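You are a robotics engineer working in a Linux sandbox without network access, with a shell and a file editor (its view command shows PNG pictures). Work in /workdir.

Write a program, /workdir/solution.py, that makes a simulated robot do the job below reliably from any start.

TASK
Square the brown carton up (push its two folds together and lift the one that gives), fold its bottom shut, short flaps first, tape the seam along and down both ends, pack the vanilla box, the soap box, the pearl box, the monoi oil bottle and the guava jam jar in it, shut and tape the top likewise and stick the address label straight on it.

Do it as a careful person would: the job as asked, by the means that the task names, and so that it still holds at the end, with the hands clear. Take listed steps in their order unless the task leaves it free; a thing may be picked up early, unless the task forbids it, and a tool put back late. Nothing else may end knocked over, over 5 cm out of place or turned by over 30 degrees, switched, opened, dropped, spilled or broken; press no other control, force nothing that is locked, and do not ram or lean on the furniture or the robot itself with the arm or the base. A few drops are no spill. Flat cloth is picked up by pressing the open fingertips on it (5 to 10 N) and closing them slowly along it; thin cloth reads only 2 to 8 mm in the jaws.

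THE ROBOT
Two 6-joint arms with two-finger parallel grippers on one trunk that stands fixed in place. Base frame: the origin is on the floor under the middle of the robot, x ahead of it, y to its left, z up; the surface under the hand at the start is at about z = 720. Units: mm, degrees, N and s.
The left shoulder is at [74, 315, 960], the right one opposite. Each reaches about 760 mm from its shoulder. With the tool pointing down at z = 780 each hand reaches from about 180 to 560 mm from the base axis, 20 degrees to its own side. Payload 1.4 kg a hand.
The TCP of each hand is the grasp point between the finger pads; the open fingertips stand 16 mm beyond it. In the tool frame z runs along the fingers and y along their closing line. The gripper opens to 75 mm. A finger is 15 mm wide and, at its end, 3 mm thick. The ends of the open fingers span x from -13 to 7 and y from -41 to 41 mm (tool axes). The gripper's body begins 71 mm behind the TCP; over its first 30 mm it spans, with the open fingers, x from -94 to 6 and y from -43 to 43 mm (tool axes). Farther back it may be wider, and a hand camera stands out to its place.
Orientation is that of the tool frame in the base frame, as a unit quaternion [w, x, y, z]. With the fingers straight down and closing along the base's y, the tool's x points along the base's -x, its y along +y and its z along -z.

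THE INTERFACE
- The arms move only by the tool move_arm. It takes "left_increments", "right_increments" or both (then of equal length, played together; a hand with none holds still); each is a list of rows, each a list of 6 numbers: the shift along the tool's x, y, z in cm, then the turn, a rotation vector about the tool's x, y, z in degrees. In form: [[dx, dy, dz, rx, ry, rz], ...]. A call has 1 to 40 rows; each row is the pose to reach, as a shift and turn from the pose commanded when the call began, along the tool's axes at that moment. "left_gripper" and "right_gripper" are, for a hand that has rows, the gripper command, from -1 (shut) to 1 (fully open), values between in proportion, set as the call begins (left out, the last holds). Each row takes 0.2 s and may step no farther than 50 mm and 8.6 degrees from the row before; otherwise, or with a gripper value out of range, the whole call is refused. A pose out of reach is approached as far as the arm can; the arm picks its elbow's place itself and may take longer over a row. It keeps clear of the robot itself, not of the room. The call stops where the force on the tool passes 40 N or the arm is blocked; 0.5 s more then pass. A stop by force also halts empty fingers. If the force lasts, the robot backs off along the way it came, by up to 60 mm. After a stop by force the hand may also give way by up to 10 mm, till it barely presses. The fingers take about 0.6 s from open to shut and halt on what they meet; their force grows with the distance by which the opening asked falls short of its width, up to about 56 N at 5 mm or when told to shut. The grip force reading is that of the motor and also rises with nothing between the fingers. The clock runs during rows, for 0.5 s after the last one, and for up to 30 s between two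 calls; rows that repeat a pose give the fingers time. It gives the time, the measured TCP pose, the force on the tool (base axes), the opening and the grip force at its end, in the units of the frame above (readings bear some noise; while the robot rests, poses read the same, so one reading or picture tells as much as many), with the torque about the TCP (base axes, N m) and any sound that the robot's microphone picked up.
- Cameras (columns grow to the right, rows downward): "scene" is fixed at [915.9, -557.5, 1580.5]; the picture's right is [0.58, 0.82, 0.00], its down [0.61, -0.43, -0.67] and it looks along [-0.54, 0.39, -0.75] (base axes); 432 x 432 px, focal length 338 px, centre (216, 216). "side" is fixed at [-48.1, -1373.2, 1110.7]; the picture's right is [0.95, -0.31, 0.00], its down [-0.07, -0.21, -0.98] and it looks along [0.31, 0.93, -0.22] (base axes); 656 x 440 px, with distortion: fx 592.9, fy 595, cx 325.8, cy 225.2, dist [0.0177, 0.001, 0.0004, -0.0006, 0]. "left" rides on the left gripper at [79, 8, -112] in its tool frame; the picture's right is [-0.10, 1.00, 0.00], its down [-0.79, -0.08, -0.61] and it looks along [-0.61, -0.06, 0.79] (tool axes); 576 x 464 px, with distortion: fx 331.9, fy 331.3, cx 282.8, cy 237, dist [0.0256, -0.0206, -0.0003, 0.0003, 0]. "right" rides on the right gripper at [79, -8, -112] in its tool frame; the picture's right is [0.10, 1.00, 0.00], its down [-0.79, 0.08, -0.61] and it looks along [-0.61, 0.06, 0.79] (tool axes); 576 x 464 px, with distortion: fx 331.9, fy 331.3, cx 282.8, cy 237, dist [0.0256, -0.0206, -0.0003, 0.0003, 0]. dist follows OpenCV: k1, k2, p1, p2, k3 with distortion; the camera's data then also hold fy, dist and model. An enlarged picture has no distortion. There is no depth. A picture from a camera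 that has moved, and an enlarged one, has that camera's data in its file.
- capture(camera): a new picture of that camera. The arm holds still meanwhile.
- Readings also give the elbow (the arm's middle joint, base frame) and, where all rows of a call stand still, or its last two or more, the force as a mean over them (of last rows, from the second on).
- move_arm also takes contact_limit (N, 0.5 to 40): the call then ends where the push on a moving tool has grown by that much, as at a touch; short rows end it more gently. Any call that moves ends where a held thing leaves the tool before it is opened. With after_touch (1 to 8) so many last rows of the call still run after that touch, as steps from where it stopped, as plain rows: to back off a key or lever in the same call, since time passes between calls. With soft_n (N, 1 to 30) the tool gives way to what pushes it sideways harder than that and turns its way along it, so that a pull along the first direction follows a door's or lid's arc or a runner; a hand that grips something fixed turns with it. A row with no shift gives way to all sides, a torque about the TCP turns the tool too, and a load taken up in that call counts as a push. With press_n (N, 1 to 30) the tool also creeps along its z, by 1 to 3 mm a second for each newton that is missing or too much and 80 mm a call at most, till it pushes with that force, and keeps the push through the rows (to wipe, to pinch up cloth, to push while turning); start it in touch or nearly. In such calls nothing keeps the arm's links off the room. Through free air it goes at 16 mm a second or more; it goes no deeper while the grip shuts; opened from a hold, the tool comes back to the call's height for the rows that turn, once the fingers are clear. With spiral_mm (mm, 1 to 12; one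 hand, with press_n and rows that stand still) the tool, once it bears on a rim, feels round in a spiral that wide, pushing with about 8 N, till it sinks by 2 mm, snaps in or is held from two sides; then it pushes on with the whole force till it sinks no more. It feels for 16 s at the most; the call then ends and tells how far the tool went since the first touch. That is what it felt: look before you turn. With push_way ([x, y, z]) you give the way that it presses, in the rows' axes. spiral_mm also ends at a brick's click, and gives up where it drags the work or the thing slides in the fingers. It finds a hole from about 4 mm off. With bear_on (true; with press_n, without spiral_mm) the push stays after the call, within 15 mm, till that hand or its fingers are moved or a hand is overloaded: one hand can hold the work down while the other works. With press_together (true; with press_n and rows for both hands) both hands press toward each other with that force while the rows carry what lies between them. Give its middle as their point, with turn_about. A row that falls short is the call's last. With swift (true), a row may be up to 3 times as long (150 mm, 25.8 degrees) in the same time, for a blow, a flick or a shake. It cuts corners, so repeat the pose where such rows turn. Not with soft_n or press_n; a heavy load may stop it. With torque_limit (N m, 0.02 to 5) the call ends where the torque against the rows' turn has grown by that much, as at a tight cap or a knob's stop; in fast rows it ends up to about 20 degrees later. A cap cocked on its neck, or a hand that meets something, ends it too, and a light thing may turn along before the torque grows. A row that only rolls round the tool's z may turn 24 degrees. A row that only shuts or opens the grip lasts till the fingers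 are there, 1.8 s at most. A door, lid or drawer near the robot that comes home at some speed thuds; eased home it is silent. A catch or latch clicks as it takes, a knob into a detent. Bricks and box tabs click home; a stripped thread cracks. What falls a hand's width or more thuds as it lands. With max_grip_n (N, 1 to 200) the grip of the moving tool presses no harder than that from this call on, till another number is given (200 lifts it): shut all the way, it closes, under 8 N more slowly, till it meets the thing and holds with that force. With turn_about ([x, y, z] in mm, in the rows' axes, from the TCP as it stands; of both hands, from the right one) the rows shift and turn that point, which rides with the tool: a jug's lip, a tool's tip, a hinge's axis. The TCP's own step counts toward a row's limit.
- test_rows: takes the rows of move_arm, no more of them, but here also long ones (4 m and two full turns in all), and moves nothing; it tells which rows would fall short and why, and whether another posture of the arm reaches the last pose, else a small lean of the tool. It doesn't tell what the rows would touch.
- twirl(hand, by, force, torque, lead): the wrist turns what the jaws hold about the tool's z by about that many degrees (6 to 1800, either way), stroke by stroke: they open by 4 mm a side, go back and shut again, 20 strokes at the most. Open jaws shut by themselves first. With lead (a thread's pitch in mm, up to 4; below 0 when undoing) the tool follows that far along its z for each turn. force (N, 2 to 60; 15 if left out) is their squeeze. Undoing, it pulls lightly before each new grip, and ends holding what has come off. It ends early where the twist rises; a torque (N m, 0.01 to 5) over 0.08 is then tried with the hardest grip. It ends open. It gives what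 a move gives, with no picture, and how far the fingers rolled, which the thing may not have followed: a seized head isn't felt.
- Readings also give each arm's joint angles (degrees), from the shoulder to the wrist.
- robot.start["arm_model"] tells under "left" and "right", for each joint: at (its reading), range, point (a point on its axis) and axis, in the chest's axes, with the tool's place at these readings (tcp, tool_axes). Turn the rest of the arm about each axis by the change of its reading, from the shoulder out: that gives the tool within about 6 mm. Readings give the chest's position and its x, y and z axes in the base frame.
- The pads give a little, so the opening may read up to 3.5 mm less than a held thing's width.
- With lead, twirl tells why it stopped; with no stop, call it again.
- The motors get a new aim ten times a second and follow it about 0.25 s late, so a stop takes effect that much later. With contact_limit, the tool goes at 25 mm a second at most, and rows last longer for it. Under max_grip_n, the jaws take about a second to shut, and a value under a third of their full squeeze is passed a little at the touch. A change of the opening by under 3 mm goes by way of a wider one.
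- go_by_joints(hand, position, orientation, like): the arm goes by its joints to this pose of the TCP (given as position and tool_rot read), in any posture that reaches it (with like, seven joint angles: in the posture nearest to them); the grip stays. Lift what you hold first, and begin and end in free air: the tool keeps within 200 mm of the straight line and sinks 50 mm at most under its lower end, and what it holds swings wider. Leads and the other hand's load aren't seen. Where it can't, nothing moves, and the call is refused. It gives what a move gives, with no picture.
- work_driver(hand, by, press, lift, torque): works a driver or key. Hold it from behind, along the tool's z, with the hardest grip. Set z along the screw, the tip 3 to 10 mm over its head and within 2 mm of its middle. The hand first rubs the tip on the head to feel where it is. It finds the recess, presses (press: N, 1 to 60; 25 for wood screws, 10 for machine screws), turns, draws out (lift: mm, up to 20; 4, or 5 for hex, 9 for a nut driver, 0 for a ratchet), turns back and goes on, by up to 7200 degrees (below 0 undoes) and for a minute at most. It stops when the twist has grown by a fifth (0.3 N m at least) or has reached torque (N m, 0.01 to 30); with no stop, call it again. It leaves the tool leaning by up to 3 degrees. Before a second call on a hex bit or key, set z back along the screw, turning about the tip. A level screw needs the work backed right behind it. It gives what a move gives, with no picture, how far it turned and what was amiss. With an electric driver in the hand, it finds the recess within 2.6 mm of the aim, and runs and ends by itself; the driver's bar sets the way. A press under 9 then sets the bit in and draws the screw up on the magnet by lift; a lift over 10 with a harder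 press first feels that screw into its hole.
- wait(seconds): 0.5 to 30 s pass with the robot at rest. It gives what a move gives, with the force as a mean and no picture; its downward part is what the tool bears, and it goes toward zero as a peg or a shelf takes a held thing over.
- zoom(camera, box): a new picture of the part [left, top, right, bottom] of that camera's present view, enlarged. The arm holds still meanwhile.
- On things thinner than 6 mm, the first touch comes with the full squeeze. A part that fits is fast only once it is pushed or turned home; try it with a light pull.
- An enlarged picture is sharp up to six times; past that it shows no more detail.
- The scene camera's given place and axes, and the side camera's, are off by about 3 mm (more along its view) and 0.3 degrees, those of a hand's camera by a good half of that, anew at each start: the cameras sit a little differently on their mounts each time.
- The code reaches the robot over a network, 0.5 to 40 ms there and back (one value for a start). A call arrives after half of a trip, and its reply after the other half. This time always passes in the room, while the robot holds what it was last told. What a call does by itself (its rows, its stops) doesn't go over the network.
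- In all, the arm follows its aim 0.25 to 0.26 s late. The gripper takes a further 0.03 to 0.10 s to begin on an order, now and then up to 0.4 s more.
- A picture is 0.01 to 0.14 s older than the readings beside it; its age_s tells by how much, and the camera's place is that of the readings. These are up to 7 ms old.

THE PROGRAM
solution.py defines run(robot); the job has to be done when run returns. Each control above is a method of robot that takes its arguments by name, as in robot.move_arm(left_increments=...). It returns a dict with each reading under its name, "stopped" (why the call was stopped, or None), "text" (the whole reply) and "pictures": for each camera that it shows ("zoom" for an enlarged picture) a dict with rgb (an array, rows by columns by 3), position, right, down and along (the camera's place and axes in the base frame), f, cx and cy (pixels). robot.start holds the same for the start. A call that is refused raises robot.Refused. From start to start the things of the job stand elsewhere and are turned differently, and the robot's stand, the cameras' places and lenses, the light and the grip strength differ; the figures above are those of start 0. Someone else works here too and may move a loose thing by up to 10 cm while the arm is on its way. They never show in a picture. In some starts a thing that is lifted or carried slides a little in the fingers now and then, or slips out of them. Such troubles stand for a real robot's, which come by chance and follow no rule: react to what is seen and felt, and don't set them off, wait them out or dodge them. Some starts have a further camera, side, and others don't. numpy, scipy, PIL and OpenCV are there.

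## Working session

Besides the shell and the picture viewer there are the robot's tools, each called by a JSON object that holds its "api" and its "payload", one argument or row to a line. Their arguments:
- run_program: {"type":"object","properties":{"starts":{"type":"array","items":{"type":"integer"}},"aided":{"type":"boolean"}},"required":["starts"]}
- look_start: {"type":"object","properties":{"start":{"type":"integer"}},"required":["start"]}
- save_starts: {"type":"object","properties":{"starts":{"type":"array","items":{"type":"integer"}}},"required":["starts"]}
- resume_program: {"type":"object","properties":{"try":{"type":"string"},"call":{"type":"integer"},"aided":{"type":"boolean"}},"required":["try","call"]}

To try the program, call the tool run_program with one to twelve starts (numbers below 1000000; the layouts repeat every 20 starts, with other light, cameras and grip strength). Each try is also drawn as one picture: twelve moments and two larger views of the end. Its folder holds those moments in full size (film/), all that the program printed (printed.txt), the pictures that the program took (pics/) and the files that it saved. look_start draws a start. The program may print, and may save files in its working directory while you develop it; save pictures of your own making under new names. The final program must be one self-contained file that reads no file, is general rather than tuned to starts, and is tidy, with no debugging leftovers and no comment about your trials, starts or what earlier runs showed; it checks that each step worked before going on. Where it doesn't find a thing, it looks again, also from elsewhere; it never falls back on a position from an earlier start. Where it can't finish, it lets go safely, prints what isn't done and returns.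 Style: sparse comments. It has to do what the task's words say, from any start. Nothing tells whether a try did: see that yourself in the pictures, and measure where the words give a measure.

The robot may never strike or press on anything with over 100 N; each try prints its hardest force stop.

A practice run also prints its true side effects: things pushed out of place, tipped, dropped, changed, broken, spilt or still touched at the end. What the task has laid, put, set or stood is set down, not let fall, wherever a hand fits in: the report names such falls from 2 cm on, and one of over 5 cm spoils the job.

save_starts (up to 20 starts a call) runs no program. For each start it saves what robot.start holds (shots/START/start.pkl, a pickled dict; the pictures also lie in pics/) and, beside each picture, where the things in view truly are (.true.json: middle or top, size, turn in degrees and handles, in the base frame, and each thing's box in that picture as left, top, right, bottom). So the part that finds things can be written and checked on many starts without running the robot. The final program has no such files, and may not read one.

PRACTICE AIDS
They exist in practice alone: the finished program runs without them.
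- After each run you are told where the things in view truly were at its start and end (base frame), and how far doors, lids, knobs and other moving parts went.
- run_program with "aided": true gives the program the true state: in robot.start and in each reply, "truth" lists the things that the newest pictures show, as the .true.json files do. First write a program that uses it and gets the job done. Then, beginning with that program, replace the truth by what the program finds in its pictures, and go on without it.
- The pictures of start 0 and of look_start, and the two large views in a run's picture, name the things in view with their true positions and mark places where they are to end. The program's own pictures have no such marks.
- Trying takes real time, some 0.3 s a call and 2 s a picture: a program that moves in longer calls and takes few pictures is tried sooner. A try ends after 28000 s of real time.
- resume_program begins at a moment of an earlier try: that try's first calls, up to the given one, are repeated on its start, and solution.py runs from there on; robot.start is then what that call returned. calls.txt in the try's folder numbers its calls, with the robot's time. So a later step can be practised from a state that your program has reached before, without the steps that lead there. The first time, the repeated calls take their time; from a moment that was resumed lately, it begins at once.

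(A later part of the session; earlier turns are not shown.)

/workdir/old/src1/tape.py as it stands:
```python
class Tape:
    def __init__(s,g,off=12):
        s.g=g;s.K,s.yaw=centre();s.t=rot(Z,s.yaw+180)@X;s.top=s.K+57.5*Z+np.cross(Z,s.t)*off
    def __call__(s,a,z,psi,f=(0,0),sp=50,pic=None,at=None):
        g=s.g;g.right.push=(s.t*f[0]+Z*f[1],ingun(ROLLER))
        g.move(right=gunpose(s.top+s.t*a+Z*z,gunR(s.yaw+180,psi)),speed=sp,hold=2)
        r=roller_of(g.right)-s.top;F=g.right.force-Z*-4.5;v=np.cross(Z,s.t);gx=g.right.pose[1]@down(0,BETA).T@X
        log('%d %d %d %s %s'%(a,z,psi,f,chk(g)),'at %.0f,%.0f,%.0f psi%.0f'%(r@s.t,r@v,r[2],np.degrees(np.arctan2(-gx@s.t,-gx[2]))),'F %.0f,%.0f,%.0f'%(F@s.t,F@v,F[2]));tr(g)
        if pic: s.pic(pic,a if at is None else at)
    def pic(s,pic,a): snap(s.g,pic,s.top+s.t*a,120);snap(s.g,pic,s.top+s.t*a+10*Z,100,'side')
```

```bash
cd /workdir; cat src/fold.py
```

```text
# Squaring, turning and folding the carton

FORK = 24.0
CORNER = vec(7, 0, 16)
SQUARING = {"left": 0, "right": FORK}


def stop_pose(carton, along, pitch, out=0.0, up=0.0):
    """The shut fingertips on the table, against the left fold."""
    return tip(carton.floor(along, 125 + out, up), rz(carton.yaw) @ rx(-30) @ down(0, pitch), CORNER)


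def fork_pose(carton, along, pitch, angle, out=0.0, up=0.0, lean=None):
    """The parted fingers astride the right fold, when the walls stand at this angle."""
    lean = lean or np.interp(angle, (15, 70, 90, 135), (10, 35, 40, 25))
    t, l = np.radians([max(angle, 1), lean])
    inner = min(FORK / np.cos(l), FORK * (np.sin(l) / np.tan(t) + np.cos(l)) - CARD * np.sin(t))
    point = carton.floor(along, inner - out - LENGTH / 2 - WIDTH * np.cos(t), 7 + WIDTH * np.sin(t) + up)
    return tip(point, rz(carton.yaw) @ rx(lean) @ down(0, pitch), CORNER + FORK / 2 * Y)


def slid(carton, a=0.0, b=0.0):
    return carton.moved(carton.place + rz(carton.yaw) @ vec(a, b, 0))


class Turn:
    """A way to take the carton between the fingertips of both hands, turn it end over end and set it down elsewhere.

    A grip is the opening, how far the hand slants toward the wall, and its lean and its roll at the start and at the end.
    """

    def __init__(self, stance, yaw, half, heights, ahead, force, pairs):
        self.stance, self.yaw, self.half, self.heights, self.ahead, self.force, self.pairs = stance, yaw, half, heights, ahead, force, pairs

    def hand(self, side, place, grip, height, part, gap=0.0):
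        width, slant, leans, rolls = grip
        s, (middle, R) = SIGN[side], standing(place, TABLE + height)
        point = middle + R @ vec(self.ahead * part, s * (self.half + gap), 0)
        axes = R @ ry(-np.interp(part, (0, 1), leans)) @ rx(-s * slant) @ down() @ rz(-s * np.interp(part, (0, 1), rolls))
        return touching(point, axes, s * R[:, 1]) if width else tip(point, axes)

    def path(self, side, start, end, grip):
        low, high, last = self.heights
        return ([self.hand(side, start, grip, low + up, 0, gap) for up, gap in ((30, 35), (0, 15), (0, 0))]
                + [self.hand(side, start + (end - start) * u, grip, min(high, low + 50 + 150 * u), u) for u in np.linspace(0, 1, 7)]
                + [self.hand(side, end, grip, min(last + up, max(high, last + up * (gap > 0))), 1, gap) for up, gap in ((20, 0), (0, 0), (0, 20), (30, 50))])

    def result(self, place):
        return Carton(place + self.yaw * Z, self.stance, 90.0)


# The open hand turns with the wall and keeps the tube from shearing; the shut one is its pivot
SPANNING = [(60, slant, (lean, lean - 90), (roll, roll)) for roll in (-90, 90) for slant in (58, 68) for lean in (55, 45, 65, 75)]
PIVOTING = [(0, slant, (lean, lean), (-20, -20)) for slant in (45, 35) for lean in (20, 35, 5)]
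ROLLING = [(0, 55, (55 + lean, lean), (roll - 55, roll + 95)) for lean in (0, 10, 20, -10) for roll in (0, -12, -24)]
PUSHING = [(0, 50, (lean, lean), (0, 0)) for lean in (20, 30, 40, 10)]
FLIP = Turn("legs", 90, 123, (112, 199, 141), 25, 10, [(SPANNING, PIVOTING), (PIVOTING, SPANNING)])
OVER = Turn("upright", 0, 88, (126, 197, 70), 0, 10, [(ROLLING, ROLLING)])
SLIDE = Turn("upright", 0, 88, (62, 62, 62), 0, 12, [(PUSHING, PUSHING)])


def flap_of(carton, side, short):
    return max((1, 3) if short else (0, 2), key=lambda k: SIGN[side] * carton.outward(k)[1])


def flap_pose(carton, side, short, option, angle, reach=None, gap=0.0):
    """The shut fingertips on the outer face of the flap on this hand's side; a reach below 0 is on its wall."""
    s, k, (lean, turn, along) = SIGN[side], flap_of(carton, side, short), option
    ahead = heading(carton.outward(k)) - 90 * s
    if short:
        R = leaning(ahead, lean) @ down(ahead - s * (90 - turn), np.interp(angle, (0, 100, 150), (46, 46, 12)))
    else:
        R = rz(ahead) @ rx(-s * (28 + turn)) @ down(0, 25 + lean)
    reach = (66 if short else np.interp(angle, (45, 90), (74, 62))) if reach is None else reach
    point, normal = carton.on_flap(k, angle, reach, -s * along)
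    return touching(point + (CARD / 2 + gap) * normal, R, normal)


def pinch_pose(carton, k, way, pitch, along, up=0.0):
    return carton.on_flap(k, carton.flaps[0, k], 68, along)[0] + up * Z, down(carton.yaw + way, pitch)


class Folder(Bench):
    def squaring_room(self, carton, along, left_pitch, right_pitch, shift):
        there = slid(carton, b=-shift)
        stops = [stop_pose(c, along, left_pitch, *at) for c, at in ((carton, (5, 60)), (carton, (5, 0)), (carton, ()), (there, (0, 14)))]
        forks = [fork_pose(c, along, right_pitch, *at) for c, at in ((carton, (carton.walls, 8, 60)), (carton, (carton.walls, 8)), (carton, (88,)), (there, (88,)))]
        yield self.room({"left": stops, "right": forks}, SQUARING)
        yield self.room({"right": [fork_pose(there, along, right_pitch, angle) for angle in (110, 135)]}, FORK, alone=True)
        yield self.distance(block_balls(there.moved(walls=135).bulk(), 40), ("carton", "poster")) + 25

    def plan_squaring(self, carton):
        return self.choose(lambda *option: self.squaring_room(carton, *option), (0, -25, 25, -45), (0, 15, 30), (0, 15, 30),
                           (110,) if carton.walls < 5 else (0, 55, 110), cost=lambda a, l, r, shift: 0.04 * (abs(a) + l + r) + 0.01 * shift)

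    def slide_flat(self, a, b):
        """Slides the flat carton along the table under the fingertips of both hands."""
        def poses(carton, up):
            return {side: tip(carton.floor(-10, across, 11 + up), down(carton.yaw - 15 * SIGN[side], 25), CORNER)
                    for side, across in (("left", 50), ("right", -210))}

        self.approach(lambda: (poses(self.carton, 80), None))
        self.move(**poses(self.carton, 0), speed=60)
        for arm in self.arm.values():
            arm.push = -8 * Z, TIP
        self.move(**poses(self.carton, 0), hold=1)
        self.note_carton(slid(self.carton, a, b))
        self.move(**poses(slid(self.carton, 0.1 * a, 0.1 * b), 0), speed=40, hold=1)
        self.relax()
        self.move(**poses(self.carton, 80))
        self.see_carton()

    def make_room(self):
        """Slides the flat carton to where the hands can get at both of its folds."""
        def score(a, b):
            carton = slid(self.carton, a, b)
            yield self.free(carton) + 8
            yield self.plan_squaring(carton)[1]

        for _ in range(2):
            if self.carton.walls < 5 and self.plan_squaring(self.carton)[1] < 6:
                by, _ = self.choose(score, (0, -30, -60, 25), (0, -25, 25, -50, 50), cost=lambda a, b: 0.04 * np.hypot(a, b))
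                if any(by):
                    self.slide_flat(*by)

    def raise_walls(self, squeeze):
        """Pushes the folds together, lifts the right one and holds the walls well past square till the creases have set."""
        def plan():
            self.make_room()
            along, left_pitch, right_pitch, _ = option = self.plan_squaring(self.carton)[0]
            return {"left": stop_pose(self.carton, along, left_pitch, 8, 90),
                    "right": fork_pose(self.carton, along, right_pitch, self.carton.walls, 8, 90)}, option

        def stop(*at):
            return stop_pose(carton, along, left_pitch, *at)

        def fork(*at, **lean):
            return fork_pose(carton, along, right_pitch, *at, **lean)

        def lift(angle, inward, onward, *stop_at):
            force = rz(carton.yaw) @ rx(-angle) @ vec(0, inward, onward)
            self.right.push = force, TIP
            if not stop_at:
                return self.go("right", fork(angle), speed=60, hold=1)
            self.left.push = force * vec(-1, -1, 0) - Z * (stop_at[1] < 2), TIP
            self.move(stop(*stop_at), fork(angle), speed=60, hold=1)

        def closing():
            """By how much the hands are nearer to each other than they were told."""
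            return (self.right.miss - self.left.miss) @ across

        def give_up():
            self.relax()
            self.move(*(shifted(arm.pose, 60 * Z + 15 * SIGN[side] * across) for side, arm in self.arm.items()))
            self.home()

        along, left_pitch, right_pitch, shift = self.approach(plan, SQUARING, loose=(12, 4, 4))
        carton, start, across = self.carton, self.carton.walls, rz(self.carton.yaw) @ Y
        self.move(stop(6, 20), fork(start, 8, 20))
        self.settle("left", "right")
        self.move(stop(3, -1), fork(start, 8, -6), speed=40)
        self.move(stop(-1, 0), fork(start, -3, -6), speed=40)
        if start < 12:
            for force, up in ((5, -6), (10, -4), (10, 10), (squeeze - 4, 12), (squeeze, 12)):
                self.left.push, self.right.push = (-force * across - Z, TIP), (force * across, TIP)
                self.move(stop(0, 1), fork(start, 0, up), speed=40, hold=1)
                if closing() > 35:
                    return give_up()
        for angle, force in ((12, squeeze - 2), (25, 11), (45, 8), (65, 7), (88, 5)):
            if angle > min(start, 87):
                lift(angle, force, 2, 0, 1)
                if closing() > 55:
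                    return give_up()
        if shift:
            lift(92, 2, 2, 0, 15)
            carton = slid(carton, b=-shift)
            inward = 0
            for _ in range(4):
                lift(92, 2, 2, -inward, 15)
                inward -= closing()
                if closing() > -8:
                    break
            p, R = self.left.pose
            carton = slid(carton, b=(p + R @ CORNER - carton.centre) @ across - 126)
        self.right.push = -6 * Z, TIP
        self.relax("left")
        self.move([stop(30, 40), stop(90, 190)], fork(94))
        self.note_carton(carton.moved(walls=92.0))
        self.home("left")
        for angle, force in ((100, 6), (118, 4), (135, 3)):
            lift(angle, force, 2)
        self.wait(30)
        self.relax()
        self.go("right", [fork(angle, 0, 12, lean=30) for angle in (125, 110, 100, 90)] + [fork(90, 15, 40, lean=30)], speed=80)
        self.home("right")

    def square(self):
        for squeeze in (18, 21, 21, 24, 24):
            before = self.carton
            self.raise_walls(squeeze)
            self.see_carton(loose=(20, 4, 4), others=[before.moved(walls=angle) for angle in (2.0, 26.0)])
            if abs(self.carton.walls - 92) < 9:
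                return
        raise Trouble("the carton does not stay square")

    def plan_turn(self, turn, place):
        """The grip of each hand for taking the carton there, and the room that leaves."""
        def best(side, grips):
            return self.choose(lambda grip: self.room({side: turn.path(side, self.carton.place, place, grip)}, grip[0], alone=True), grips, enough=25)

        plans = max(([best(side, grips) for side, grips in zip(SIGN, pair)] for pair in turn.pairs), key=lambda plans: min(room for _, room in plans))
        return {side: plan[0][0] for side, plan in zip(SIGN, plans)}, min(room for _, room in plans)

    def turn_carton(self, turn, suits, *ranges):
        """Turns the carton with both hands and sets it down where it suits what comes next."""
        def score(*place):
            yield self.free(turn.result(vec(*place)))
            yield self.plan_turn(turn, vec(*place))[1] - 5
            yield from suits(turn.result(vec(*place)))

        def plan():
            place = vec(*self.choose(score, *ranges)[0])
            grips = self.plan_turn(turn, place)[0]
            widths.update({side: grip[0] for side, grip in grips.items()})
            return {side: turn.path(side, self.carton.place, place, grip)[0] for side, grip in grips.items()}, (place, grips)

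        def follow(k, squeeze=0, **options):
            """The hands sag unequally under the load, which each step makes up for."""
            across = rz(np.interp(k, (3, 9), (start[2], place[2]))) @ Y
            for side, arm in self.arm.items():
                arm.push = (-SIGN[side] * squeeze * across + 0.7 * Z * (2 < k < 11), TIP) if squeeze else None
            self.move(**{side: shifted(path[k], trim[side] * (squeeze > 0)) for side, path in paths.items()}, **options)
            for side, arm in self.arm.items() if k > 2 else ():
                miss = arm.miss + trim[side]
                trim[side] = np.clip(trim[side] - 0.6 * (miss - across * (miss @ across)), -20, 20)

        widths, trim = {}, {side: 0 * X for side in SIGN}
        place, grips = self.approach(plan, widths)
        start = self.carton.place
        paths = {side: turn.path(side, start, place, grip) for side, grip in grips.items()}
        lead = max(self.arm[side].lead(pose, (turn.force * Y, TIP)) for side, path in paths.items() for pose in path[2:12])
        force = turn.force * min(1, 72 / lead)
        follow(1)
        self.settle("left", "right")
        follow(2, speed=30)
        follow(2, force, hold=2)
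        follow(3, force, speed=50)
        for k in range(4, 11):
            follow(k, force, speed=70, turn=30)
        follow(11, force, speed=30, hold=1)
        follow(12, speed=60)
        follow(13)
        self.note_carton(turn.result(place))

    def stand_up(self):
        """Stands the carton on its top flaps, bottom up."""
        for _ in range(3):
            before = self.carton
            self.turn_carton(FLIP, self.short_room, self.edge_range(390, 100), (0, 30, -30, 60, -60), (0, 10, -10))
            self.see_carton(loose=(8, 8, 4), others=[before])
            if self.carton.stance == "legs":
                return
        raise Trouble("the carton does not stand on its end")

    def edge_range(self, best, inset):
        """Distances from the robot at which the carton may stand, the better ones first."""
        return sorted(np.arange(max(self.edge + inset, 310), max(self.edge + 240, 470), 20), key=lambda x: abs(x - best))

    def flap_room(self, carton, side, short, option):
        k, panels = flap_of(carton, side, short), carton.blocks()
        path = [flap_pose(carton, side, short, option, angle) for angle in ((50, 90, 120, 145) if short else (50, 90))]
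        path += [flap_pose(carton, side, short, option, 0, reach, 25) for reach in (-8, 70)]
        return self.room({side: path}, alone=True, also=[panels[4 + (k + 1) % 4], panels[4 + (k + 3) % 4]] if short else ())

    def plan_flaps(self, carton, short):
        """For each hand how it is best held to fold its flap, and the room that leaves."""
        ranges = ((0, 10, 20), (0, 20), (0, -20, 20)) if short else ((0, 12, -12), (0, 10), (0, -30))
        plans = {side: self.choose(lambda *option: self.flap_room(carton, side, short, option), *ranges,
                                   cost=lambda lean, turn, along: 0.1 * (abs(lean) + turn + abs(along))) for side in SIGN}
        return {side: plan[0] for side, plan in plans.items()}, min(plan[1] for plan in plans.values())

    def short_room(self, carton):
        yield 40 - 2 * abs(wrap(carton.yaw - 90, 180))
        yield self.plan_flaps(carton.moved(flaps=carton.flaps * [[0], [1]]), True)[1]

    def come_to_flaps(self, short, reaches):
        """Brings the hands to their flaps, so far from the creases; gives the way each is held."""
        def poses(options, gap, up=0):
            angles = {side: self.carton.flaps[0, flap_of(self.carton, side, short)] for side in SIGN}
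            return {side: shifted(flap_pose(self.carton, side, short, options[side], angles[side], reach, gap), up * Z)
                    for side, reach in zip(SIGN, reaches)}

        def plan():
            options = self.plan_flaps(self.carton, short)[0]
            return poses(options, 45, 25), options

        options = self.approach(plan)
        self.move(**poses(options, 14), speed=80)
        self.settle("left", "right")
        self.move(**poses(options, 0), speed=40)
        return options

    def fold_short(self):
        """Folds both short flaps, then bends each well into the carton while the other is held, so that they stay down."""
        def press(**plans):
            for side, (angles, reach, force) in plans.items():
                self.arm[side].push = -force * self.carton.on_flap(flap_of(self.carton, side, True), angles[-1], 0)[1], TIP
            self.move(**{side: [flap_pose(self.carton, side, True, options[side], angle, reach) for angle in angles]
                         for side, (angles, reach, _) in plans.items()}, speed=80, hold=1)

        def rest(side):
            return self.carton.flaps[0, flap_of(self.carton, side, True)]

        deepest = 152 if self.carton.stance == "legs" else 146
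        for attempt in range(4):
            options = self.come_to_flaps(True, (66, 66))
            for angle in (15, 40, 65, 90):
                if angle > min(map(rest, SIGN)):
                    press(**{side: ([max(angle - k, rest(side)) for k in (10, 0)], 64, 4.5 * (angle > rest(side) + 10)) for side in SIGN})
            for side in SIGN:
                if rest(side) < 88:
                    press(**{side: ([100], 66, 3), OTHER[side]: ([104], 48, 5)})
                    press(**{side: ([115, 130, 145, deepest + 3 * attempt], 66, 3)})
                    self.wait(25)
                    press(**{side: ([130, 110], 60, 1)})
            self.relax()
            self.move(**{side: [flap_pose(self.carton, side, True, options[side], angle, 55, gap) for angle, gap in ((95, 8), (70, 25), (40, 55))]
                         for side in SIGN}, speed=80)
            self.carton.flaps[0, 1::2] = 92
            self.see_carton("left", "right", loose=(4, 20, 4))
            if min(map(rest, SIGN)) > 87 - 2 * attempt:
                return
        raise Trouble("the short flaps do not stay down")

    def drag_path(self, place, side, k, way, pitch, along):
        return [pinch_pose(self.carton.moved(self.carton.place + (place - self.carton.place) * u), k, way, pitch, along, up)
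                for u, up in ((0, 0), (0, 45), (0.25, 20), (0.5, 20), (0.75, 20), (1, 45), (1, 0))]

    def plan_drag(self, place):
        """The best way to take the carton there by a long flap."""
        ways = [way for way in (0, 180) if abs(wrap((self.carton.yaw + place[2]) / 2 + way)) < 110]
        return self.choose(lambda side, *option: self.room({side: self.drag_path(place, side, *option)}, 40, alone=True),
                           SIGN, (0, 2), ways, (30, 15, 45), (0, -50, 50), cost=lambda side, k, way, pitch, along: 0.05 * abs(pitch - 30) + 0.06 * abs(along))

    def drag(self, place, lift):
        def plan():
            side, *option = self.plan_drag(place)[0]
            self.home(OTHER[side])
            return {side: pinch_pose(self.carton, *option, 75)}, (side, option)

        side, option = self.approach(plan, 50)
        path = self.drag_path(place, side, *option)
        self.go(side, path[1])
        self.settle(side)
        self.go(side, path[0], speed=60)
        if self.grip(side, 0, 25) > 1:
            self.go(side, [shifted(path[0], lift * Z)] + [shifted(pose, (lift - 20) * Z) for pose in path[2:5]] + [shifted(path[6], lift * Z)], speed=70, turn=25)
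            self.go(side, shifted(path[6], -Z), speed=35, hold=1)
            self.note_carton(self.carton.moved(place))
        self.grip(side, 50)
        self.go(side, shifted(self.arm[side].aim, 55 * Z))
        self.see_carton(side)

    def step_toward(self, goal):
        """The goal, or a place on the way to it, to which the carton can be taken in one go."""
        def place(part, dx, dy):
            return self.carton.place + (goal - self.carton.place) * part + vec(dx, dy, 0)

        def score(*option):
            for u in (1, 0.75, 0.5, 0.25):
                yield self.free(self.carton.moved(self.carton.place + (place(*option) - self.carton.place) * u)) + 6
            yield self.plan_drag(place(*option))[1]

        parts = (1, 0.5) if abs(goal[2] - self.carton.yaw) < 100 else (0.5,)
        return place(*self.choose(score, parts, (0, -30, 30), (0, -50, 50), enough=8, cost=lambda part, dx, dy: 6 * (1 - part) + 0.2 * np.hypot(dx, dy) * part ** 2)[0])

    def bring(self, suits, *ranges, lift=15, enough=12):
        """Moves the open carton till it stands where it suits what comes next."""
        def score(*place):
            yield self.free(self.carton.moved(place)) + enough - 12
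            yield from suits(self.carton.moved(place))

        goal, room = self.choose(score, *ranges, enough=enough)
        for attempt in range(6):
            if all(part > min(room, enough) * (0.75 - 0.1 * attempt) - 1 for part in suits(self.carton)) or offset(self.carton.place, vec(*goal)) < 8:
                return
            self.drag(self.step_toward(vec(*goal)), lift)
        raise Trouble("the carton cannot be brought to its place")
```

```bash
cd /workdir; cat src/tape.py
```

```text
# Shutting the long flaps and taping the seam

ROLLER = vec(141.5, -50.5, 29)
GUN_GRASP = vec(-47, -17, 24)
NOSE_DOWN = np.array([[0, 1, 0], [0, 0, -1], [-1, 0, 0]], float)
WALL = HALF_A + CARD / 2 + 12
# The roller's way: along the seam, above the top, and the gun's lean. Leaning more at the far end, the gun's side
# plate would meet the edge; leaning less at the near end, its blade cuts the tape.
OVER_END = (140, 45, 24)
FAR_WALL = ((152, 24, 20), (147, -42, 13), (WALL, -42, 13), (WALL, -22, 14), (WALL, -8, 17))
FAR_EDGE = ((140, 4, 22), (132, 20, 26), (113, 19, 28), (113, 12, 28))
NEAR_EDGE = ((-122, 20, 37), (-143, 15, 43), (-144, -11, 48), (-WALL, -11, 48))
NEAR_WALL = ((-WALL, -48, 52),)
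CUT = ((-WALL, -48, 44), (-138, -48, 36), (-141, -48, 28))
AWAY = ((-165, -40, 30), (-165, 40, 30))
HALFWAY, PAST_PIN, SEAM_END = (45, 12, 22), (-62, 12, 32), (-114, 12, 34)
HOLDING = 13
# For the sake of reach, the gun may be skewed and banked a little at the near and the far end
TWISTS = ((0, 0), (5, 0), (0, -7), (5, -7), (9, -7)), ((0, 0), (-5, 0), (-5, 7))


def gun_grasp(place, slant):
    origin, R = standing(place)
    return origin + R @ GUN_GRASP, R @ down(0, slant)


def gun_hold(slant):
    return relative(gun_grasp(0 * X, slant), standing(0 * X))


def roller_pose(carton, hold, twists, a, height, lean):
    (near_skew, near_bank), (far_skew, far_bank) = twists
    skew, bank = np.interp(a, (-120, 120), (near_skew, far_skew)), np.interp(a, (-135, -115, 115, 135), (near_bank, 0, 0, far_bank))
    return carrying(hold, carton.top(a, 0, height), rz(carton.yaw + skew) @ rx(bank) @ ry(-lean) @ NOSE_DOWN, ROLLER)


def straddle_pose(carton, turn, pitch, along, height):
    """The open fingers, one on each long flap, near the end."""
    return tip(carton.top(along, 0, height), down(carton.yaw + turn, pitch), vec(6, 0, 16))


def pin_pose(carton, turn, pitch, height):
    return tip(carton.top(50, 48, height), down(carton.yaw + turn, pitch), CORNER)


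def tape_share(views, carton, end):
    """How much of the seam (0) or of the wall at one end (-1, 1) is redder along its middle than beside it; None if it is not seen."""
    spots = [(end * (WALL - 12), -depth) for depth in range(12, 36, 4)] if end else [(a, 0) for a in range(-108, 109, 9)]
    points = np.array([[carton.top(a, b, height) for b in (-9, 9, -42, 42)] for a, height in spots])
    normal, redder = (end * rz(carton.yaw) @ X if end else Z), []
    for view in views:
        if unit(view.p - points[0, 0]) @ normal > 0.2:
            colours = view.at(cv2.GaussianBlur(np.float32(view.rgb), (0, 0), 1.5) + 5, points)
            red = np.log(colours[..., 0] / colours[..., 1])
            redder.append(np.where(view.at(view.clear, points).all(1), red[:, :2].max(1) - red[:, 2:].mean(1), -np.inf))
    redder = np.max(redder + [np.full(len(spots), -np.inf)], 0)
    seen = np.isfinite(redder)
    return (redder[seen] > 0.035).mean() if seen.mean() > 0.4 else None


class Taper(Folder):
    def plan_roller(self, carton, hold):
        """The gun's twists at both ends, and the room that they leave."""
        def score(rows, twist):
            path = [roller_pose(carton, hold, (twist, twist), *at) for at in rows]
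            return self.room({"right": path}, 22, alone=True, held=balls)

        balls = KINDS["tape gun"].balls(hold)
        ends = (SEAM_END,) + NEAR_EDGE[1:3] + NEAR_WALL + CUT[-1:] + AWAY, (OVER_END,) + FAR_WALL[:2] + FAR_EDGE[:1]
        plans = [self.choose(lambda twist: score(rows, twist), twists, enough=22, cost=lambda twist: 0.6 * abs(twist[0]) + abs(twist[1]))
                 for rows, twists in zip(ends, TWISTS)]
        twists = [plan[0][0] for plan in plans]
        return twists, min(room for _, room in plans) - 0.3 * np.abs(twists).sum()

    def plan_slant(self, carton):
        def score(slant):
            yield self.plan_roller(carton, gun_hold(slant))[1]
            yield self.gun_room(carton, slant) + 10

        return self.choose(score, (34, 28, 22, 40), enough=22)

    def plan_beside(self, carton, pose, width, rows, *ranges):
        """How the left hand is best held on the carton while the gun goes through these rows."""
        def score(*option):
            yield self.room({"left": [pose(carton, *option, 90)]}, width, alone=True) + 10
            yield 2 * self.room_to_push("left", pose(carton, *option, 0), (-HOLDING * Z, TIP))
            yield self.room({"left": [pose(carton, *option, height) for height in (0, 25) for _ in rows], "right": guns * 2},
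                            {"left": width, "right": 22}, held=KINDS["tape gun"].balls(hold))

        hold = gun_hold(34)
        twists = self.plan_roller(carton, hold)[0]
        guns = [roller_pose(carton, hold, twists, *at) for at in rows]
        return self.choose(score, *ranges, enough=22)

    def plan_straddle(self, carton):
        return self.plan_beside(carton, straddle_pose, 60, (HALFWAY,), (0, -10, -20, 15, -30), (50, 55, 45), (-76, -62))

    def plan_pin(self, carton):
        return self.plan_beside(carton, pin_pose, 0, (PAST_PIN,) + CUT[-1:] + AWAY, (-90, -70, -50), (38, 46, 28))

    def gun_room(self, carton, slant):
        pose = gun_grasp(self.places["tape gun"], slant)
        path = [pose, hover(pose), shifted(pose, 100 * Z)]
        return self.room({"right": path}, 50, ("carton", "table", "tape gun"), True, [carton.bulk()])

    def tape_room(self, carton):
        carton = carton.moved(flaps=carton.flaps * [[0], [1]] + [[90], [0]])
        yield self.plan_slant(carton)[1]
        yield self.plan_flaps(carton, False)[1] + 8
        yield self.plan_straddle(carton)[1]
        yield self.plan_pin(carton)[1] + 16

    def fold_long(self, side, option, start, weight=0.0):
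        """Folds a long flap. The other hand pushes against that, and the carton goes where it yields; or it presses down."""
        carton, other = self.carton, self.arm[OTHER[side]]
        angles = [start] + [angle for angle in (10, 20, 31, 43, 56, 72, 90) if angle > min(start + 5, 80)]
        for before, angle in zip(angles, angles[1:]):
            normal = carton.on_flap(flap_of(carton, side, False), (before + angle) / 2, 0)[1]
            if not weight and before < 50:
                self.carton = slid(carton, b=other.miss @ rz(carton.yaw)[:, 1])
            self.arm[side].push = -6.5 * normal, TIP
            other.push = (3 if weight else 6.5) * normal * vec(1, 1, 0) - weight * Z, TIP
            self.move(**{side: flap_pose(self.carton, side, False, option, angle), other.side: other.aim}, speed=80, hold=1)

    def crease_long(self):
        """Folds the long flaps one after the other and holds them; let go, they spring back only halfway."""
        options = self.come_to_flaps(False, (74, 35 if self.carton.flaps[0, 0] < 20 else 10))
        right, left = self.carton.flaps[0, ::2]
        self.fold_long("left", options["left"], left)
        carton = self.carton
        self.relax("right")
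        self.left.push = -12 * Z, TIP
        self.move(self.left.aim, [flap_pose(carton, "right", False, options["right"], right, *at) for at in ((35, 14), (74, 14), (74, 0))], speed=80)
        self.fold_long("right", options["right"], right, 14)
        self.wait(20)
        self.relax()
        self.move(**{side: [flap_pose(carton, side, False, options[side], angle, gap=gap) for angle, gap in ((75, 4), (55, 8), (35, 20), (20, 60))]
                     for side in SIGN}, speed=80)
        carton.flaps[0, ::2] = 53
        self.note_carton(carton)

    def shut_long(self):
        """Shuts the long flaps and leaves the left hand holding both down; gives the way it is held."""
        def plan():
            option = self.plan_straddle(self.carton)[0]
            return {"left": straddle_pose(self.carton, *option, 95)}, option

        for _ in range(4):
            if self.carton.flaps[0, ::2].min() < 42:
                self.crease_long()
            self.travel("right", shifted(hover(gun_grasp(self.places["tape gun"], 34)), 80 * Z), 50)
            option = self.approach(plan, 75, loose=(1.5, 14, 4))
            if self.carton.flaps[0, ::2].min() < 42:
                continue
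            sprung = self.carton.flaps[0, ::2].min() < 70
            self.go("left", straddle_pose(self.carton, *option, 55), speed=80)
            self.settle("left")
            for height, width, weight in ((38, 75, 0), (25, 75, 5), (12, 64, 9), (0, 50, HOLDING)):
                self.left.push = -weight * Z * (sprung or height == 0), TIP
                self.go("left", straddle_pose(self.carton, *option, height), width, speed=35, hold=1)
            self.carton.flaps[0] = 90
            if self.see_carton("left", loose=(1.5, 14, 4), stay=True) < 15 and self.carton.flaps[0, ::2].min() > 82:
                return option
            self.relax()
            self.go("left", straddle_pose(self.carton, *option, 95), speed=80)
            self.carton.flaps[0, ::2] = 50
            self.see_carton("left", loose=(1.5, 25, 4))
        raise Trouble("the long flaps do not shut")

    def see_gun(self):
        """Measures how the gun lies in the hand, where it sags and may have slid; tells how well that fits."""
        arm, kind = self.right, KINDS["tape gun"]
        arm.held = NOTHING
        arm.hold, quality = find_held([self.shoot("left"), self.zoom(arm.pose[0], 230)], kind, arm.pose, arm.hold)
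        arm.held = kind.balls(arm.hold)
        return quality

    def fetch_gun(self):
        """Brings the gun over the far end of the seam; gives its twists."""
        for _ in range(8):
            try:
                slant = self.plan_slant(self.carton)[0][0]
                if not self.pick("right", "tape gun", lambda place: gun_grasp(place, slant), 50, 22, 200):
                    if not self.gun_fell:
                        self.gun_rest = self.places["tape gun"]
                    continue
                twists, room = self.plan_roller(self.carton, self.right.hold)
                self.travel("right", roller_pose(self.carton, self.right.hold, twists, *OVER_END), speed=140, turn=28)
                if self.see_gun() > 0.2 and self.plan_roller(self.carton, self.right.hold)[1] > min(room, 6) - 8:
                    return self.plan_roller(self.carton, self.right.hold)[0]
                self.put("right", "tape gun", self.gun_rest, 50)
            except Slipped:
                self.gun_fell = True
                self.find_dropped("right", "tape gun")
        raise Trouble("the tape gun does not stay in the hand")

    def tape(self, straddle):
        """Runs the tape up the far wall, along the seam and down the near wall, while the left hand keeps the carton still."""
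        def roller():
            p, R = gun.pose
            return (p + R @ point - self.carton.top(0, 0, 0)) @ rz(self.carton.yaw)

        def roll(rows, onward=0, weight=0):
            gun.push = rz(self.carton.yaw) @ vec(onward, 0, -weight), point
            self.left.push = (rz(self.carton.yaw) @ vec(-0.8 * onward, 0, -holding), TIP) if holding else None
            self.move(self.left.aim if holding else None, [roller_pose(self.carton, gun.hold, twists, *row) for row in rows], speed=50, turn=20, hold=1)

        gun, holding = self.right, HOLDING
        twists = self.fetch_gun()
        point = gun.hold[0] + gun.hold[1] @ ROLLER
        roll(FAR_WALL[:1])
        self.settle("right")
        roll(FAR_WALL[1:3])
        roll(FAR_WALL[2:3], -5)
        roll(FAR_WALL[3:], -5)
        self.carton = slid(self.carton, np.clip(roller()[0] + 1.5 - WALL, -10, 10))
        roll(FAR_EDGE)
        roll(FAR_EDGE[-1:], 0, 8)
        roll([HALFWAY], -1.5, 9)
        self.relax("left")
        self.go("left", [straddle_pose(self.carton, *straddle, 20), shifted(straddle_pose(self.carton, *straddle, 50), rz(self.carton.yaw) @ vec(-30, 130, 0))])
        self.home("left")
        holding = 0
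        roll([PAST_PIN], -1, 8)
        pin = self.plan_pin(self.carton)[0]
        self.travel("left", pin_pose(self.carton, *pin, 45), 0)
        self.go("left", pin_pose(self.carton, *pin, 0), speed=50)
        holding, a = 13, SEAM_END[0] + 14
        for part in (1, 0.8, 0):
            roll([(a, *SEAM_END[1:])], 0, 7)
            a += part * np.clip(SEAM_END[0] - roller()[0], -20, 5)
        roll(NEAR_EDGE)
        roll(NEAR_EDGE[-1:], 5, 0.5)
        roll(NEAR_WALL, 5, 1)
        roll(CUT, 5.5, 1)
        roll(AWAY)
        self.relax()
        self.go("left", pin_pose(self.carton, *pin, 60))
        self.put("right", "tape gun", self.gun_rest, 50)

    def to_taping(self):
        self.note_carton(self.carton.facing(5))
        self.bring(self.tape_room, self.edge_range(430, 90), (-140, -110, -170, -80, -200, -50, -230), (5, 0, 10, -5, 15, -10, 20),
                   lift=15 * (self.carton.stance == "legs"), enough=20)

    def taped(self):
        """Whether tape shows along the seam and down both ends."""
        self.home()
        self.see_carton(loose=(1.5, 14, 4))
        carton = self.carton
        if carton.flaps[0, ::2].min() < 80:
            return False
        views = [self.look("right", carton.top(-70, 0, -20), 330, 0, 22), self.zoom(carton.top(0, 0, -20), 190)]
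        shares = [tape_share(views, carton, end) for end in (-1, 0, 1)]
        return all(share is None or share > 0.7 for share in shares)

    def seal(self):
        for _ in range(3):
            try:
                self.tape(self.shut_long())
            except Slipped:
                self.relax()
                self.go("left", shifted(self.left.aim, 60 * Z))
                self.home("left")
                self.gun_fell = True
                self.find_dropped("right", "tape gun")
            if self.taped():
                return
        raise Trouble("the seam is not taped from end to end")
```

```bash
cd /workdir; cat src/pack.py src/job.py src/dev.py src/exp.py b.sh l.sh
```

```text
# Packing and labelling

FLOOR = TABLE + 6
# For each thing: its place in the carton and how far it leans as it goes in, then the height, width and force of the grip
SLOTS = {
    "vanilla box": ((48, -45, -11), 21, 36, 20),
    "soap box": ((78, 40, 12), 21, 46, 20),
    "pearl box": ((78, -30, -9), 23, 52, 20),
    "monoi oil bottle": ((-2, -45, -8), 60, 36, 30),
    "guava jam jar": ((15, -2, 0), 57, 38, 30),
}


def good_grasp(name, place, pitch, along, skew=0):
    return vec(*place[:2], TABLE + SLOTS[name][1]) + along * rz(place[2]) @ X, down(place[2] + skew, pitch)


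def opening(name, skew=0):
    return 75 if skew else min(SLOTS[name][2] + 24, 75)


def slot_path(carton, name, pitch, along, turn, tilt):
    """From above the flaps down to the thing's place; it enters near the middle and tilted, for the sake of reach."""
    (a, b, lean), height, width, _ = SLOTS[name]
    a, b = a + along, b - height * np.sin(np.radians(lean))
    height += FLOOR - TABLE + width / 2 * np.sin(np.radians(abs(lean)))

    def pose(a, b, up, tilt):
        return carton.floor(a, b, height + up), rz(carton.yaw) @ rx(lean * (up < 100)) @ down(turn, pitch + tilt)

    return [pose(a + 1.2 * tilt, 0, 215, tilt), pose(a + tilt, 0.2 * b, 145, 0.7 * tilt), pose(a + 0.5 * tilt, 0.8 * b, 78, 0.3 * tilt),
            pose(a, b, 20, 0), pose(a, b, 0, 0)]


def gapes(view, carton):
    """Whether the carton is open at the top, where a shut one is evenly bright."""
    points = np.array([carton.top(a, b, FLAP) for a in range(-105, 106, 15) for b in (-70, -55, -40, 40, 55, 70)])
    light = view.at(cv2.GaussianBlur(np.float32(view.rgb), (0, 0), 2), points).sum(1)[view.at(view.clear, points) > 0]
    return len(light) < 20 or np.percentile(light, 15) < 0.62 * np.percentile(light, 85)


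def label_grasp(place, turn, roll, inward=12, up=1.0):
    return tip(vec(*place[:2], TABLE + 75 + up) + rz(place[2]) @ X * (inward - 57), down(place[2] + turn, 60) @ rz(roll))


# The label hangs from the fingers: its far end touches first, then it is bowed down. Along, height and pitch.
LAYING = ((-25, 110, 62), (-25, 80, 62), (-25, 66, 62), (-32, 55, 62), (-42, 42, 62), (-50, 26, 60), (-54, 16, 56))
LEAVING = ((-62, 15, 56), (-70, 16, 56), (-80, 18, 56), (-105, 22, 56))
LABEL_B = 40


def label_pose(carton, turn, roll, a, height, pitch):
    return carton.top(a, LABEL_B, height), down(carton.yaw + turn, pitch) @ rz(roll)


def dab_pose(carton, way, lean, turn, height, a=28, b=LABEL_B):
    return touching(carton.top(a, b, height), leaning(carton.yaw + way, lean) @ down(carton.yaw + turn), Z)


class Packer(Taper):
    def plan_pick(self, side, name, *grip):
        """The heading from which the thing is best gripped so, and the room that leaves."""
        def score(yaw):
            pose = good_grasp(name, vec(*place[:2], yaw), *grip)
            return self.room({side: [pose, hover(pose), shifted(pose, 70 * Z)]}, opening(name, *grip[2:]), ("table", name), True)

        place, period = self.places[name], KINDS[name].period
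        return self.choose(score, place[2] + np.arange(0, 360, period) if period else heading(place - base(side)) + vec(0, 25, -25, 50, -50, 75, -75))

    def plan_slot(self, carton, side, name, pitch, along):
        panels = carton.blocks()[:8]

        def score(turn, tilt):
            return self.room({side: slot_path(carton, name, pitch, along, turn, tilt)}, SLOTS[name][2] + 8, alone=True, also=panels) + 8

        return self.choose(score, (0,), (0, 12, 24), cost=lambda turn, tilt: 0.1 * tilt)

    def grips(self, name):
        """The pitches and the shifts along the thing with which it may be gripped."""
        if name == "vanilla box":
            return (30, 38, 46), (0, 12)
        return ((40, 34, 46), (-6, -14)) if KINDS[name].period else ((4, 10, -2), (0,))

    def slot_room(self, carton, side, *names):
        for name in names:
            yield self.choose(lambda *grip: self.plan_slot(carton, side, name, *grip)[1], *self.grips(name))[1]

    def plan_pack(self, side, name):
        def score(*grip):
            yield self.plan_pick(side, name, *grip)[1]
            yield self.plan_slot(self.carton, side, name, *grip)[1]

        return self.choose(score, *self.grips(name))

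    def take_good(self, side, name, grip):
        self.places[name][2] = self.plan_pick(side, name, *grip)[0][0]
        return self.pick(side, name, lambda place: good_grasp(name, place, *grip), opening(name, *grip[2:]), *SLOTS[name][2:])

    def restage(self, side, name):
        """Moves a thing to where it can be gripped as its place in the carton needs; closing jaws turn what lies askew."""
        def score(x, y, turn):
            self.places[name] = place = vec(x, y, heading(vec(x, y, 0) - base(side)) + turn)
            pose = good_grasp(name, place, *grip[:2])
            yield self.distance(placed(KINDS[name].filling, *standing(place)), (name,)) - 10
            yield self.room({side: [pose, shifted(pose, 100 * Z)]}, 70, ("table", name), True)
            yield self.plan_pack(side, name)[1]

        start, long = self.places[name], KINDS[name].size[0] > 100
        grip = self.choose(lambda *grip: self.plan_pick(side, name, *grip)[1], (10, 20, 30, 40, 47), (0, -25, 25, -45)[:4 * long or 1], (0, -15, 15, -30, 30)[:5 * long or 1],
                           cost=lambda pitch, along, skew: 0.1 * (pitch + abs(along) + 2 * abs(skew)))[0]
        next(score(*self.choose(score, self.edge + vec(45, 80, 120, 160, 200, 250), SIGN[side] * vec(330, 280, 380, 430, 230, 480, 530, 180), (0, 30, -30))[0]))
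        place, self.places[name] = self.places[name], start
        if self.take_good(side, name, grip):
            self.put(side, name, place, opening(name))
            return True

    def stow(self, side, name, grip):
        def plan():
            option = self.plan_slot(self.carton, side, name, *grip)[0]
            return {side: slot_path(self.carton, name, *grip, *option)[0]}, option

        option = self.approach(plan, None)
        path = slot_path(self.carton, name, *grip, *option)
        self.go(side, path[0])
        self.settle(side)
        self.go(side, path[1:4], speed=80)
        self.lower(side, path[4], SLOTS[name][2] + 8)
        self.go(side, path[3::-1], speed=100)

    def pack(self, side, name):
        staged = 0
        for _ in range(10):
            grip, room = self.plan_pack(side, name)
            try:
                if room < 3 - 4 * staged:
                    staged += bool(self.restage(side, name))
                elif self.take_good(side, name, grip):
                    return self.stow(side, name, grip)
            except Slipped:
                self.find_dropped(side, name)
        raise Trouble("the %s is not packed" % name)

    def turn_over(self):
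        for _ in range(3):
            self.turn_carton(OVER, lambda carton: self.slot_room(carton, "right", "vanilla box"),
                             self.edge_range(400, 110), (-40, 0, -80, 40), (0, 10, -10))
            self.carton.flaps[1] = 90
            self.see_carton(loose=(1.5, 8, 1))
            if gapes(self.zoom(self.carton.centre, 290), self.carton):
                return
            self.note_carton(self.carton.moved(stance="legs", flaps=self.carton.flaps[::-1]))
        raise Trouble("the carton does not turn over")

    def pack_all(self):
        """The right hand puts the vanilla box at the far end; the carton is then turned about for the left hand."""
        names = list(SLOTS)
        for side, some, yaw in (("right", names[:1], 0), ("left", names[1:], -180)):
            s = SIGN[side]
            self.note_carton(self.carton.facing(yaw))
            self.bring(lambda carton: self.slot_room(carton, side, *some[::-1]),
                       self.edge_range(400, 100), s * vec(100, 60, 140, 20, -20, 180), -s * vec(30, 20, 40, 10, 50), lift=0)
            for name in some:
                self.pack(side, name)
        self.look("left", self.carton.floor(0, 0, 20), 380, 0, -20)

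    def to_short(self):
        self.note_carton(self.carton.facing(90))
        self.bring(self.short_room, self.edge_range(400, 95), (0, 30, -30, 60, -60), (90, 100, 80), lift=0)

    def plan_dab(self, carton, turn, roll):
        lefts = [label_pose(carton, turn, roll, *at) for at in (LAYING[-1], LEAVING[-1])]
        ranges = (90, 120, 60), (36,), (60, 30, 90)
        return self.choose(lambda *option: self.room({"left": lefts, "right": [dab_pose(carton, *option, h) for h in (0, 0)]}, {"left": 10, "right": 0}) - 10,
                           *ranges, enough=10)

    def plan_label(self, carton):
        def score(turn, roll):
            grasp = label_grasp(self.places["label"], turn, roll)
            yield self.room({"left": [grasp, hover(grasp), shifted(grasp, 120 * Z)]}, 22, ("label", "table", "carton"), True, [carton.bulk()])
            yield self.room({"left": [label_pose(carton, turn, roll, *at) for at in LAYING[::3] + LEAVING[-1:]]}, 10, alone=True)
            yield self.plan_dab(carton, turn, roll)[1]

        return self.choose(score, (0, -12, 12), (90, -90), enough=10, cost=lambda turn, roll: 0.3 * abs(turn) + (roll < 0))

    def to_label(self):
        self.note_carton(self.carton.facing(0))
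        if self.plan_label(self.carton)[1] < 5:
            self.turn_carton(SLIDE, lambda carton: [self.plan_label(carton.moved(flaps=self.carton.flaps))[1] + 3],
                             self.edge_range(430, 110), (40, 0, 80, -40, 120), (-15, -5, -25, 5))
            self.carton.flaps[:] = 90
            self.see_carton(loose=(1, 1, 1))

    def label(self):
        for _ in range(4):
            turn, roll = self.plan_label(self.carton)[0]
            self.arrive({"left": hover(label_grasp(self.places["label"], turn, roll))}, 22)
            if self.see_thing("left", "label"):
                break
        place = self.places["label"]
        self.go("left", label_grasp(place, turn, roll, -15, 4), speed=80)
        self.settle("left")
        self.go("left", label_grasp(place, turn, roll), speed=40)
        self.settle("left")
        self.grip("left", 0, 30)
        self.go("left", [label_grasp(place, turn, roll, *at) for at in ((9, 16), (2, 41), (-18, 120))], speed=35)
        self.left.held = beads((0, 0, 10), down(0, 60).T @ rz(0) @ vec(80, 0, -67) @ rz(roll), 30)
        self.approach(lambda: ({"left": label_pose(self.carton, turn, roll, *LAYING[0])}, None), None, loose=(1, 1, 1))
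        carton = self.carton
        self.go("left", label_pose(carton, turn, roll, *LAYING[1]))
        self.settle("left")
        self.go("left", [label_pose(carton, turn, roll, *at) for at in LAYING[2:]], speed=30, hold=1)
        self.left.held = NOTHING
        dab = self.plan_dab(carton, turn, roll)[0]
        self.travel("right", dab_pose(carton, *dab, 45, b=-20), 0)
        self.go("right", [dab_pose(carton, *dab, 35), dab_pose(carton, *dab, 12)], speed=80)
        self.settle("right")
        self.right.push = -8 * Z, TIP
        self.go("right", dab_pose(carton, *dab, 0), speed=30, hold=2)
        self.grip("left", 10)
        self.go("left", [label_pose(carton, turn, roll, *at) for at in LEAVING], speed=20)
        self.go("left", shifted(self.left.aim, rz(carton.yaw) @ vec(-10, 60, 50)))
        self.home("left")
        self.relax()
        self.go("right", dab_pose(carton, *dab, 15))
        for a in (48, 0, -25, -48):
            self.go("right", dab_pose(carton, *dab, 12, a))
            self.right.push = -6 * Z, TIP
            self.go("right", dab_pose(carton, *dab, 0, a), speed=30, hold=2)
            self.relax()
            self.go("right", dab_pose(carton, *dab, 15, a))
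        self.go("right", dab_pose(carton, *dab, 70))
        self.home()
        self.zoom(carton.top(0, 0, 0), 160)


STEPS = ["survey", "square", "stand_up", "fold_short", "to_taping", "seal", "turn_over", "pack_all", "to_short", "fold_short", "to_taping", "seal", "to_label", "label"]


import time, pickle, sys, zlib, traceback
np.set_printoptions(precision=1, suppress=True, linewidth=220)
LOG = open('log.txt', 'w')
def log(*a): print(*a, file=LOG, flush=True)
STD = ('position','tool_rot','wrist_force','moment','gripper_width','finger_force','joint angles','elbow','chest','clock','allow a turn','mean force','stops so far')
TRUTH = {}
NOW = {'clock': 0, 'n': 0, 'truth': [], 'shot': 0, 'ang': {}}
VIEWS = []
def I(v): return ','.join('%d' % round(x) for x in np.ravel(v))
class Counted:
    def __init__(self, robot): self.r = robot; self.see(robot.start)
    def see(self, r):
        NOW['clock'] = r.get('clock', NOW['clock'])
        if 'truth' in r: NOW['truth'] = r['truth']
        for t in r.get('truth', []): TRUTH[t['name']] = dict(t, n=NOW['n'])
    def __getattr__(self, k):
        a = getattr(self.r, k)
        if k in ('start', 'Refused'): return a
        def f(*x, **kw):
            NOW['n'] += 1
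            r = a(*x, **kw); self.see(r)
            e = [l for l in r['text'].split('\n') if l and not any(k in l.split(':')[0] for k in STD)]
            if e and k not in ('zoom', 'capture'): log('  !', r['clock'], [x[:160] for x in e])
            return r
        return f
import types
sys.modules['sol'] = _M = types.ModuleType('sol')
for _c in [c for c in list(globals().values()) if isinstance(c, type) and c.__module__ == Arm.__module__]: _c.__module__ = 'sol'; setattr(_M, _c.__name__, _c)
def keep(name, obj):
    open(name + '.pkz', 'wb').write(zlib.compress(pickle.dumps(obj), 1))
def plain(v): return dict(v.__dict__, maps={})
def changes():
    out = []
    for t in sorted(NOW['truth'], key=lambda t: t['name']):
        w = t['name'].split()
        if w[0] == 'brown' and len(w) > 2: n, v, tol = ''.join(x[0] for x in w[2:]), vec(t.get('now', 0)), 1.5
        elif 'centre' in t: n, v, tol = w[0][:4], vec(*t['centre'], t.get('yaw', 0), t.get('tilt', 0)), 2.5
        else: continue
        if n not in ('lw', 'bw') and (n not in NOW['ang'] or abs(NOW['ang'][n] - v).max() > tol): NOW['ang'][n] = v; out.append(n + '=' + I(v))
    return ' '.join(out)
def hook(cls, name, after):
    old = getattr(cls, name)
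    def new(self, *a, **k):
        r = old(self, *a, **k); after(self, r, a, k); return r
    setattr(cls, name, new)
def caller():
    return '/'.join('/'.join(f.name for f in traceback.extract_stack()[:-1] if f.name not in ('new', 'go', 'caller', '<lambda>', 'run', 'play', '<listcomp>', '<module>', 'moved_', 'chose_', 'saw_', 'shot_') and f.name[0] != '_' and 'run' not in f.name and f.name != 'main').split('/')[-2:])
def moved_(g, r, a, k):
    k = dict(k, **dict(zip(SIGN, a)))
    lead = lambda m: np.linalg.norm(m.told[0] - forward(m.side, m.q)[0])
    log('m%d t%d' % (NOW['n'], NOW['clock']), caller(), *['%s e%s F%s' % (s[0], I(m.miss), I(m.force)) + ' w%d' % m.width * (len(m.held) > 0) + ' L%d' % lead(m) * int(lead(m) > 80) for s, m in g.arm.items() if k.get(s) is not None], changes())
def shot_(g, r, a, k):
    NOW['shot'] += 1; r.id = NOW['shot']
    keep('v%03d' % r.id, (plain(r), dict(TRUTH), g.carton and g.carton.__dict__, dict(g.places), NOW['n'], caller()))
def chose_(g, r, a, k):
    if not any(f.name in ('lookout', 'plan_roller', 'make_room', 'choose', 'plan_turn', 'short_room', 'slot_room', 'tape_room') for f in traceback.extract_stack()): log('  choose', caller(), [I(x) if not isinstance(x, (str, tuple)) else x for x in r[0]], '%.0f' % r[1])
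SHARES = []
def saw_(g, r, a, k):
    c = g.carton; s = '/'.join('%d' % (100 * x) for x in SHARES); SHARES.clear(); log('  SAW v%d' % NOW['shot'], s, c.stance, c.place, 'w%.0f' % c.walls, I(c.flaps[0]), I(c.flaps[1]), 'off %.0f' % r, changes())
hook(Mover, 'grip', lambda g, r, a, k: a[1] == 0 and log('  grip %s %.1f' % (a[0], r)))
hook(Mover, 'move', moved_); hook(Looker, 'zoom', shot_); hook(Looker, 'shoot', shot_); hook(Mover, 'choose', chose_); hook(Bench, 'see_carton', saw_)
def _spy(name, fmt):
    old = globals()[name]
    def new(*a, **k):
        r = old(*a, **k); log('  ' + name, fmt(r, a)); return r
    globals()[name] = new
_fit = fit_carton
def fit_carton(*a, **k):
    r = _fit(*a, **k); SHARES.append(r[1]); return r
_spy('find', lambda r, a: '%s %s %.2f v%s' % (a[1], r[0], r[1], [getattr(v, 'id', 0) for v in a[0]]))
def play(cls, robot, steps, resume=None):
    """steps: names of methods (or (name, args)); resume: (run, index) goes on after that many steps."""
    first = 0
    if resume:
        state, NOW_, T = pickle.loads(zlib.decompress(open('/workdir/runs/%s/ck%02d.pkz' % resume, 'rb').read()))
        NOW.update(NOW_); TRUTH.update(T); first = resume[1]
        g = cls.__new__(cls); g.__dict__.update(state); g.robot = Counted(robot); g.take(robot.start)
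        for o, d in ((g, dict(gun_rest=g.places['tape gun'], gun_fell=False)), (g.left, dict(gripped=0, unsure=False)), (g.right, dict(gripped=0, unsure=False))):
            for a, b in d.items(): o.__dict__.setdefault(a, b)
    else: g = cls(Counted(robot))
    try:
        for k, step in list(enumerate(steps))[first:]:
            name, *args = step if isinstance(step, tuple) else (step,)
            t = time.process_time(); log('== %d %s' % (k, name))
            name(g) if callable(name) else getattr(g, name)(*args)
            keep('ck%02d' % (k + 1), ({a: b for a, b in g.__dict__.items() if a != 'robot'}, NOW, TRUTH))
            log('== ck%02d call %d t%d cpu %.0f %s' % (k + 1, NOW['n'], NOW['clock'], time.process_time() - t, time.strftime('%H:%M:%S')))
    except Exception:
        log(traceback.format_exc()[-900:]); print(traceback.format_exc()[-200:])
    return g
def run(robot):
    log(time.strftime('%H:%M:%S'))
    g=play(Packer,robot,STEPS[:4])
#!/bin/bash
cd /workdir; cat src/{core,body,motion,see,carton,eyes}.py $(for f in things work fold tape pack job; do ls src/$f.py 2>/dev/null; done) src/dev.py ${@:-src/exp.py} > solution.py; python3 -m py_compile solution.py
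#!/bin/bash
# l.sh [runprefix] [width]: log with truth lines joined to the line before
cd /workdir; cat $(ls -d runs/${1}* | tail -1)/log.txt | awk '/^   T/{print prev, substr($0,5); prev=""; next}{if(prev!="")print prev; prev=$0}END{print prev}' | cut -c1-${2:-260}
```

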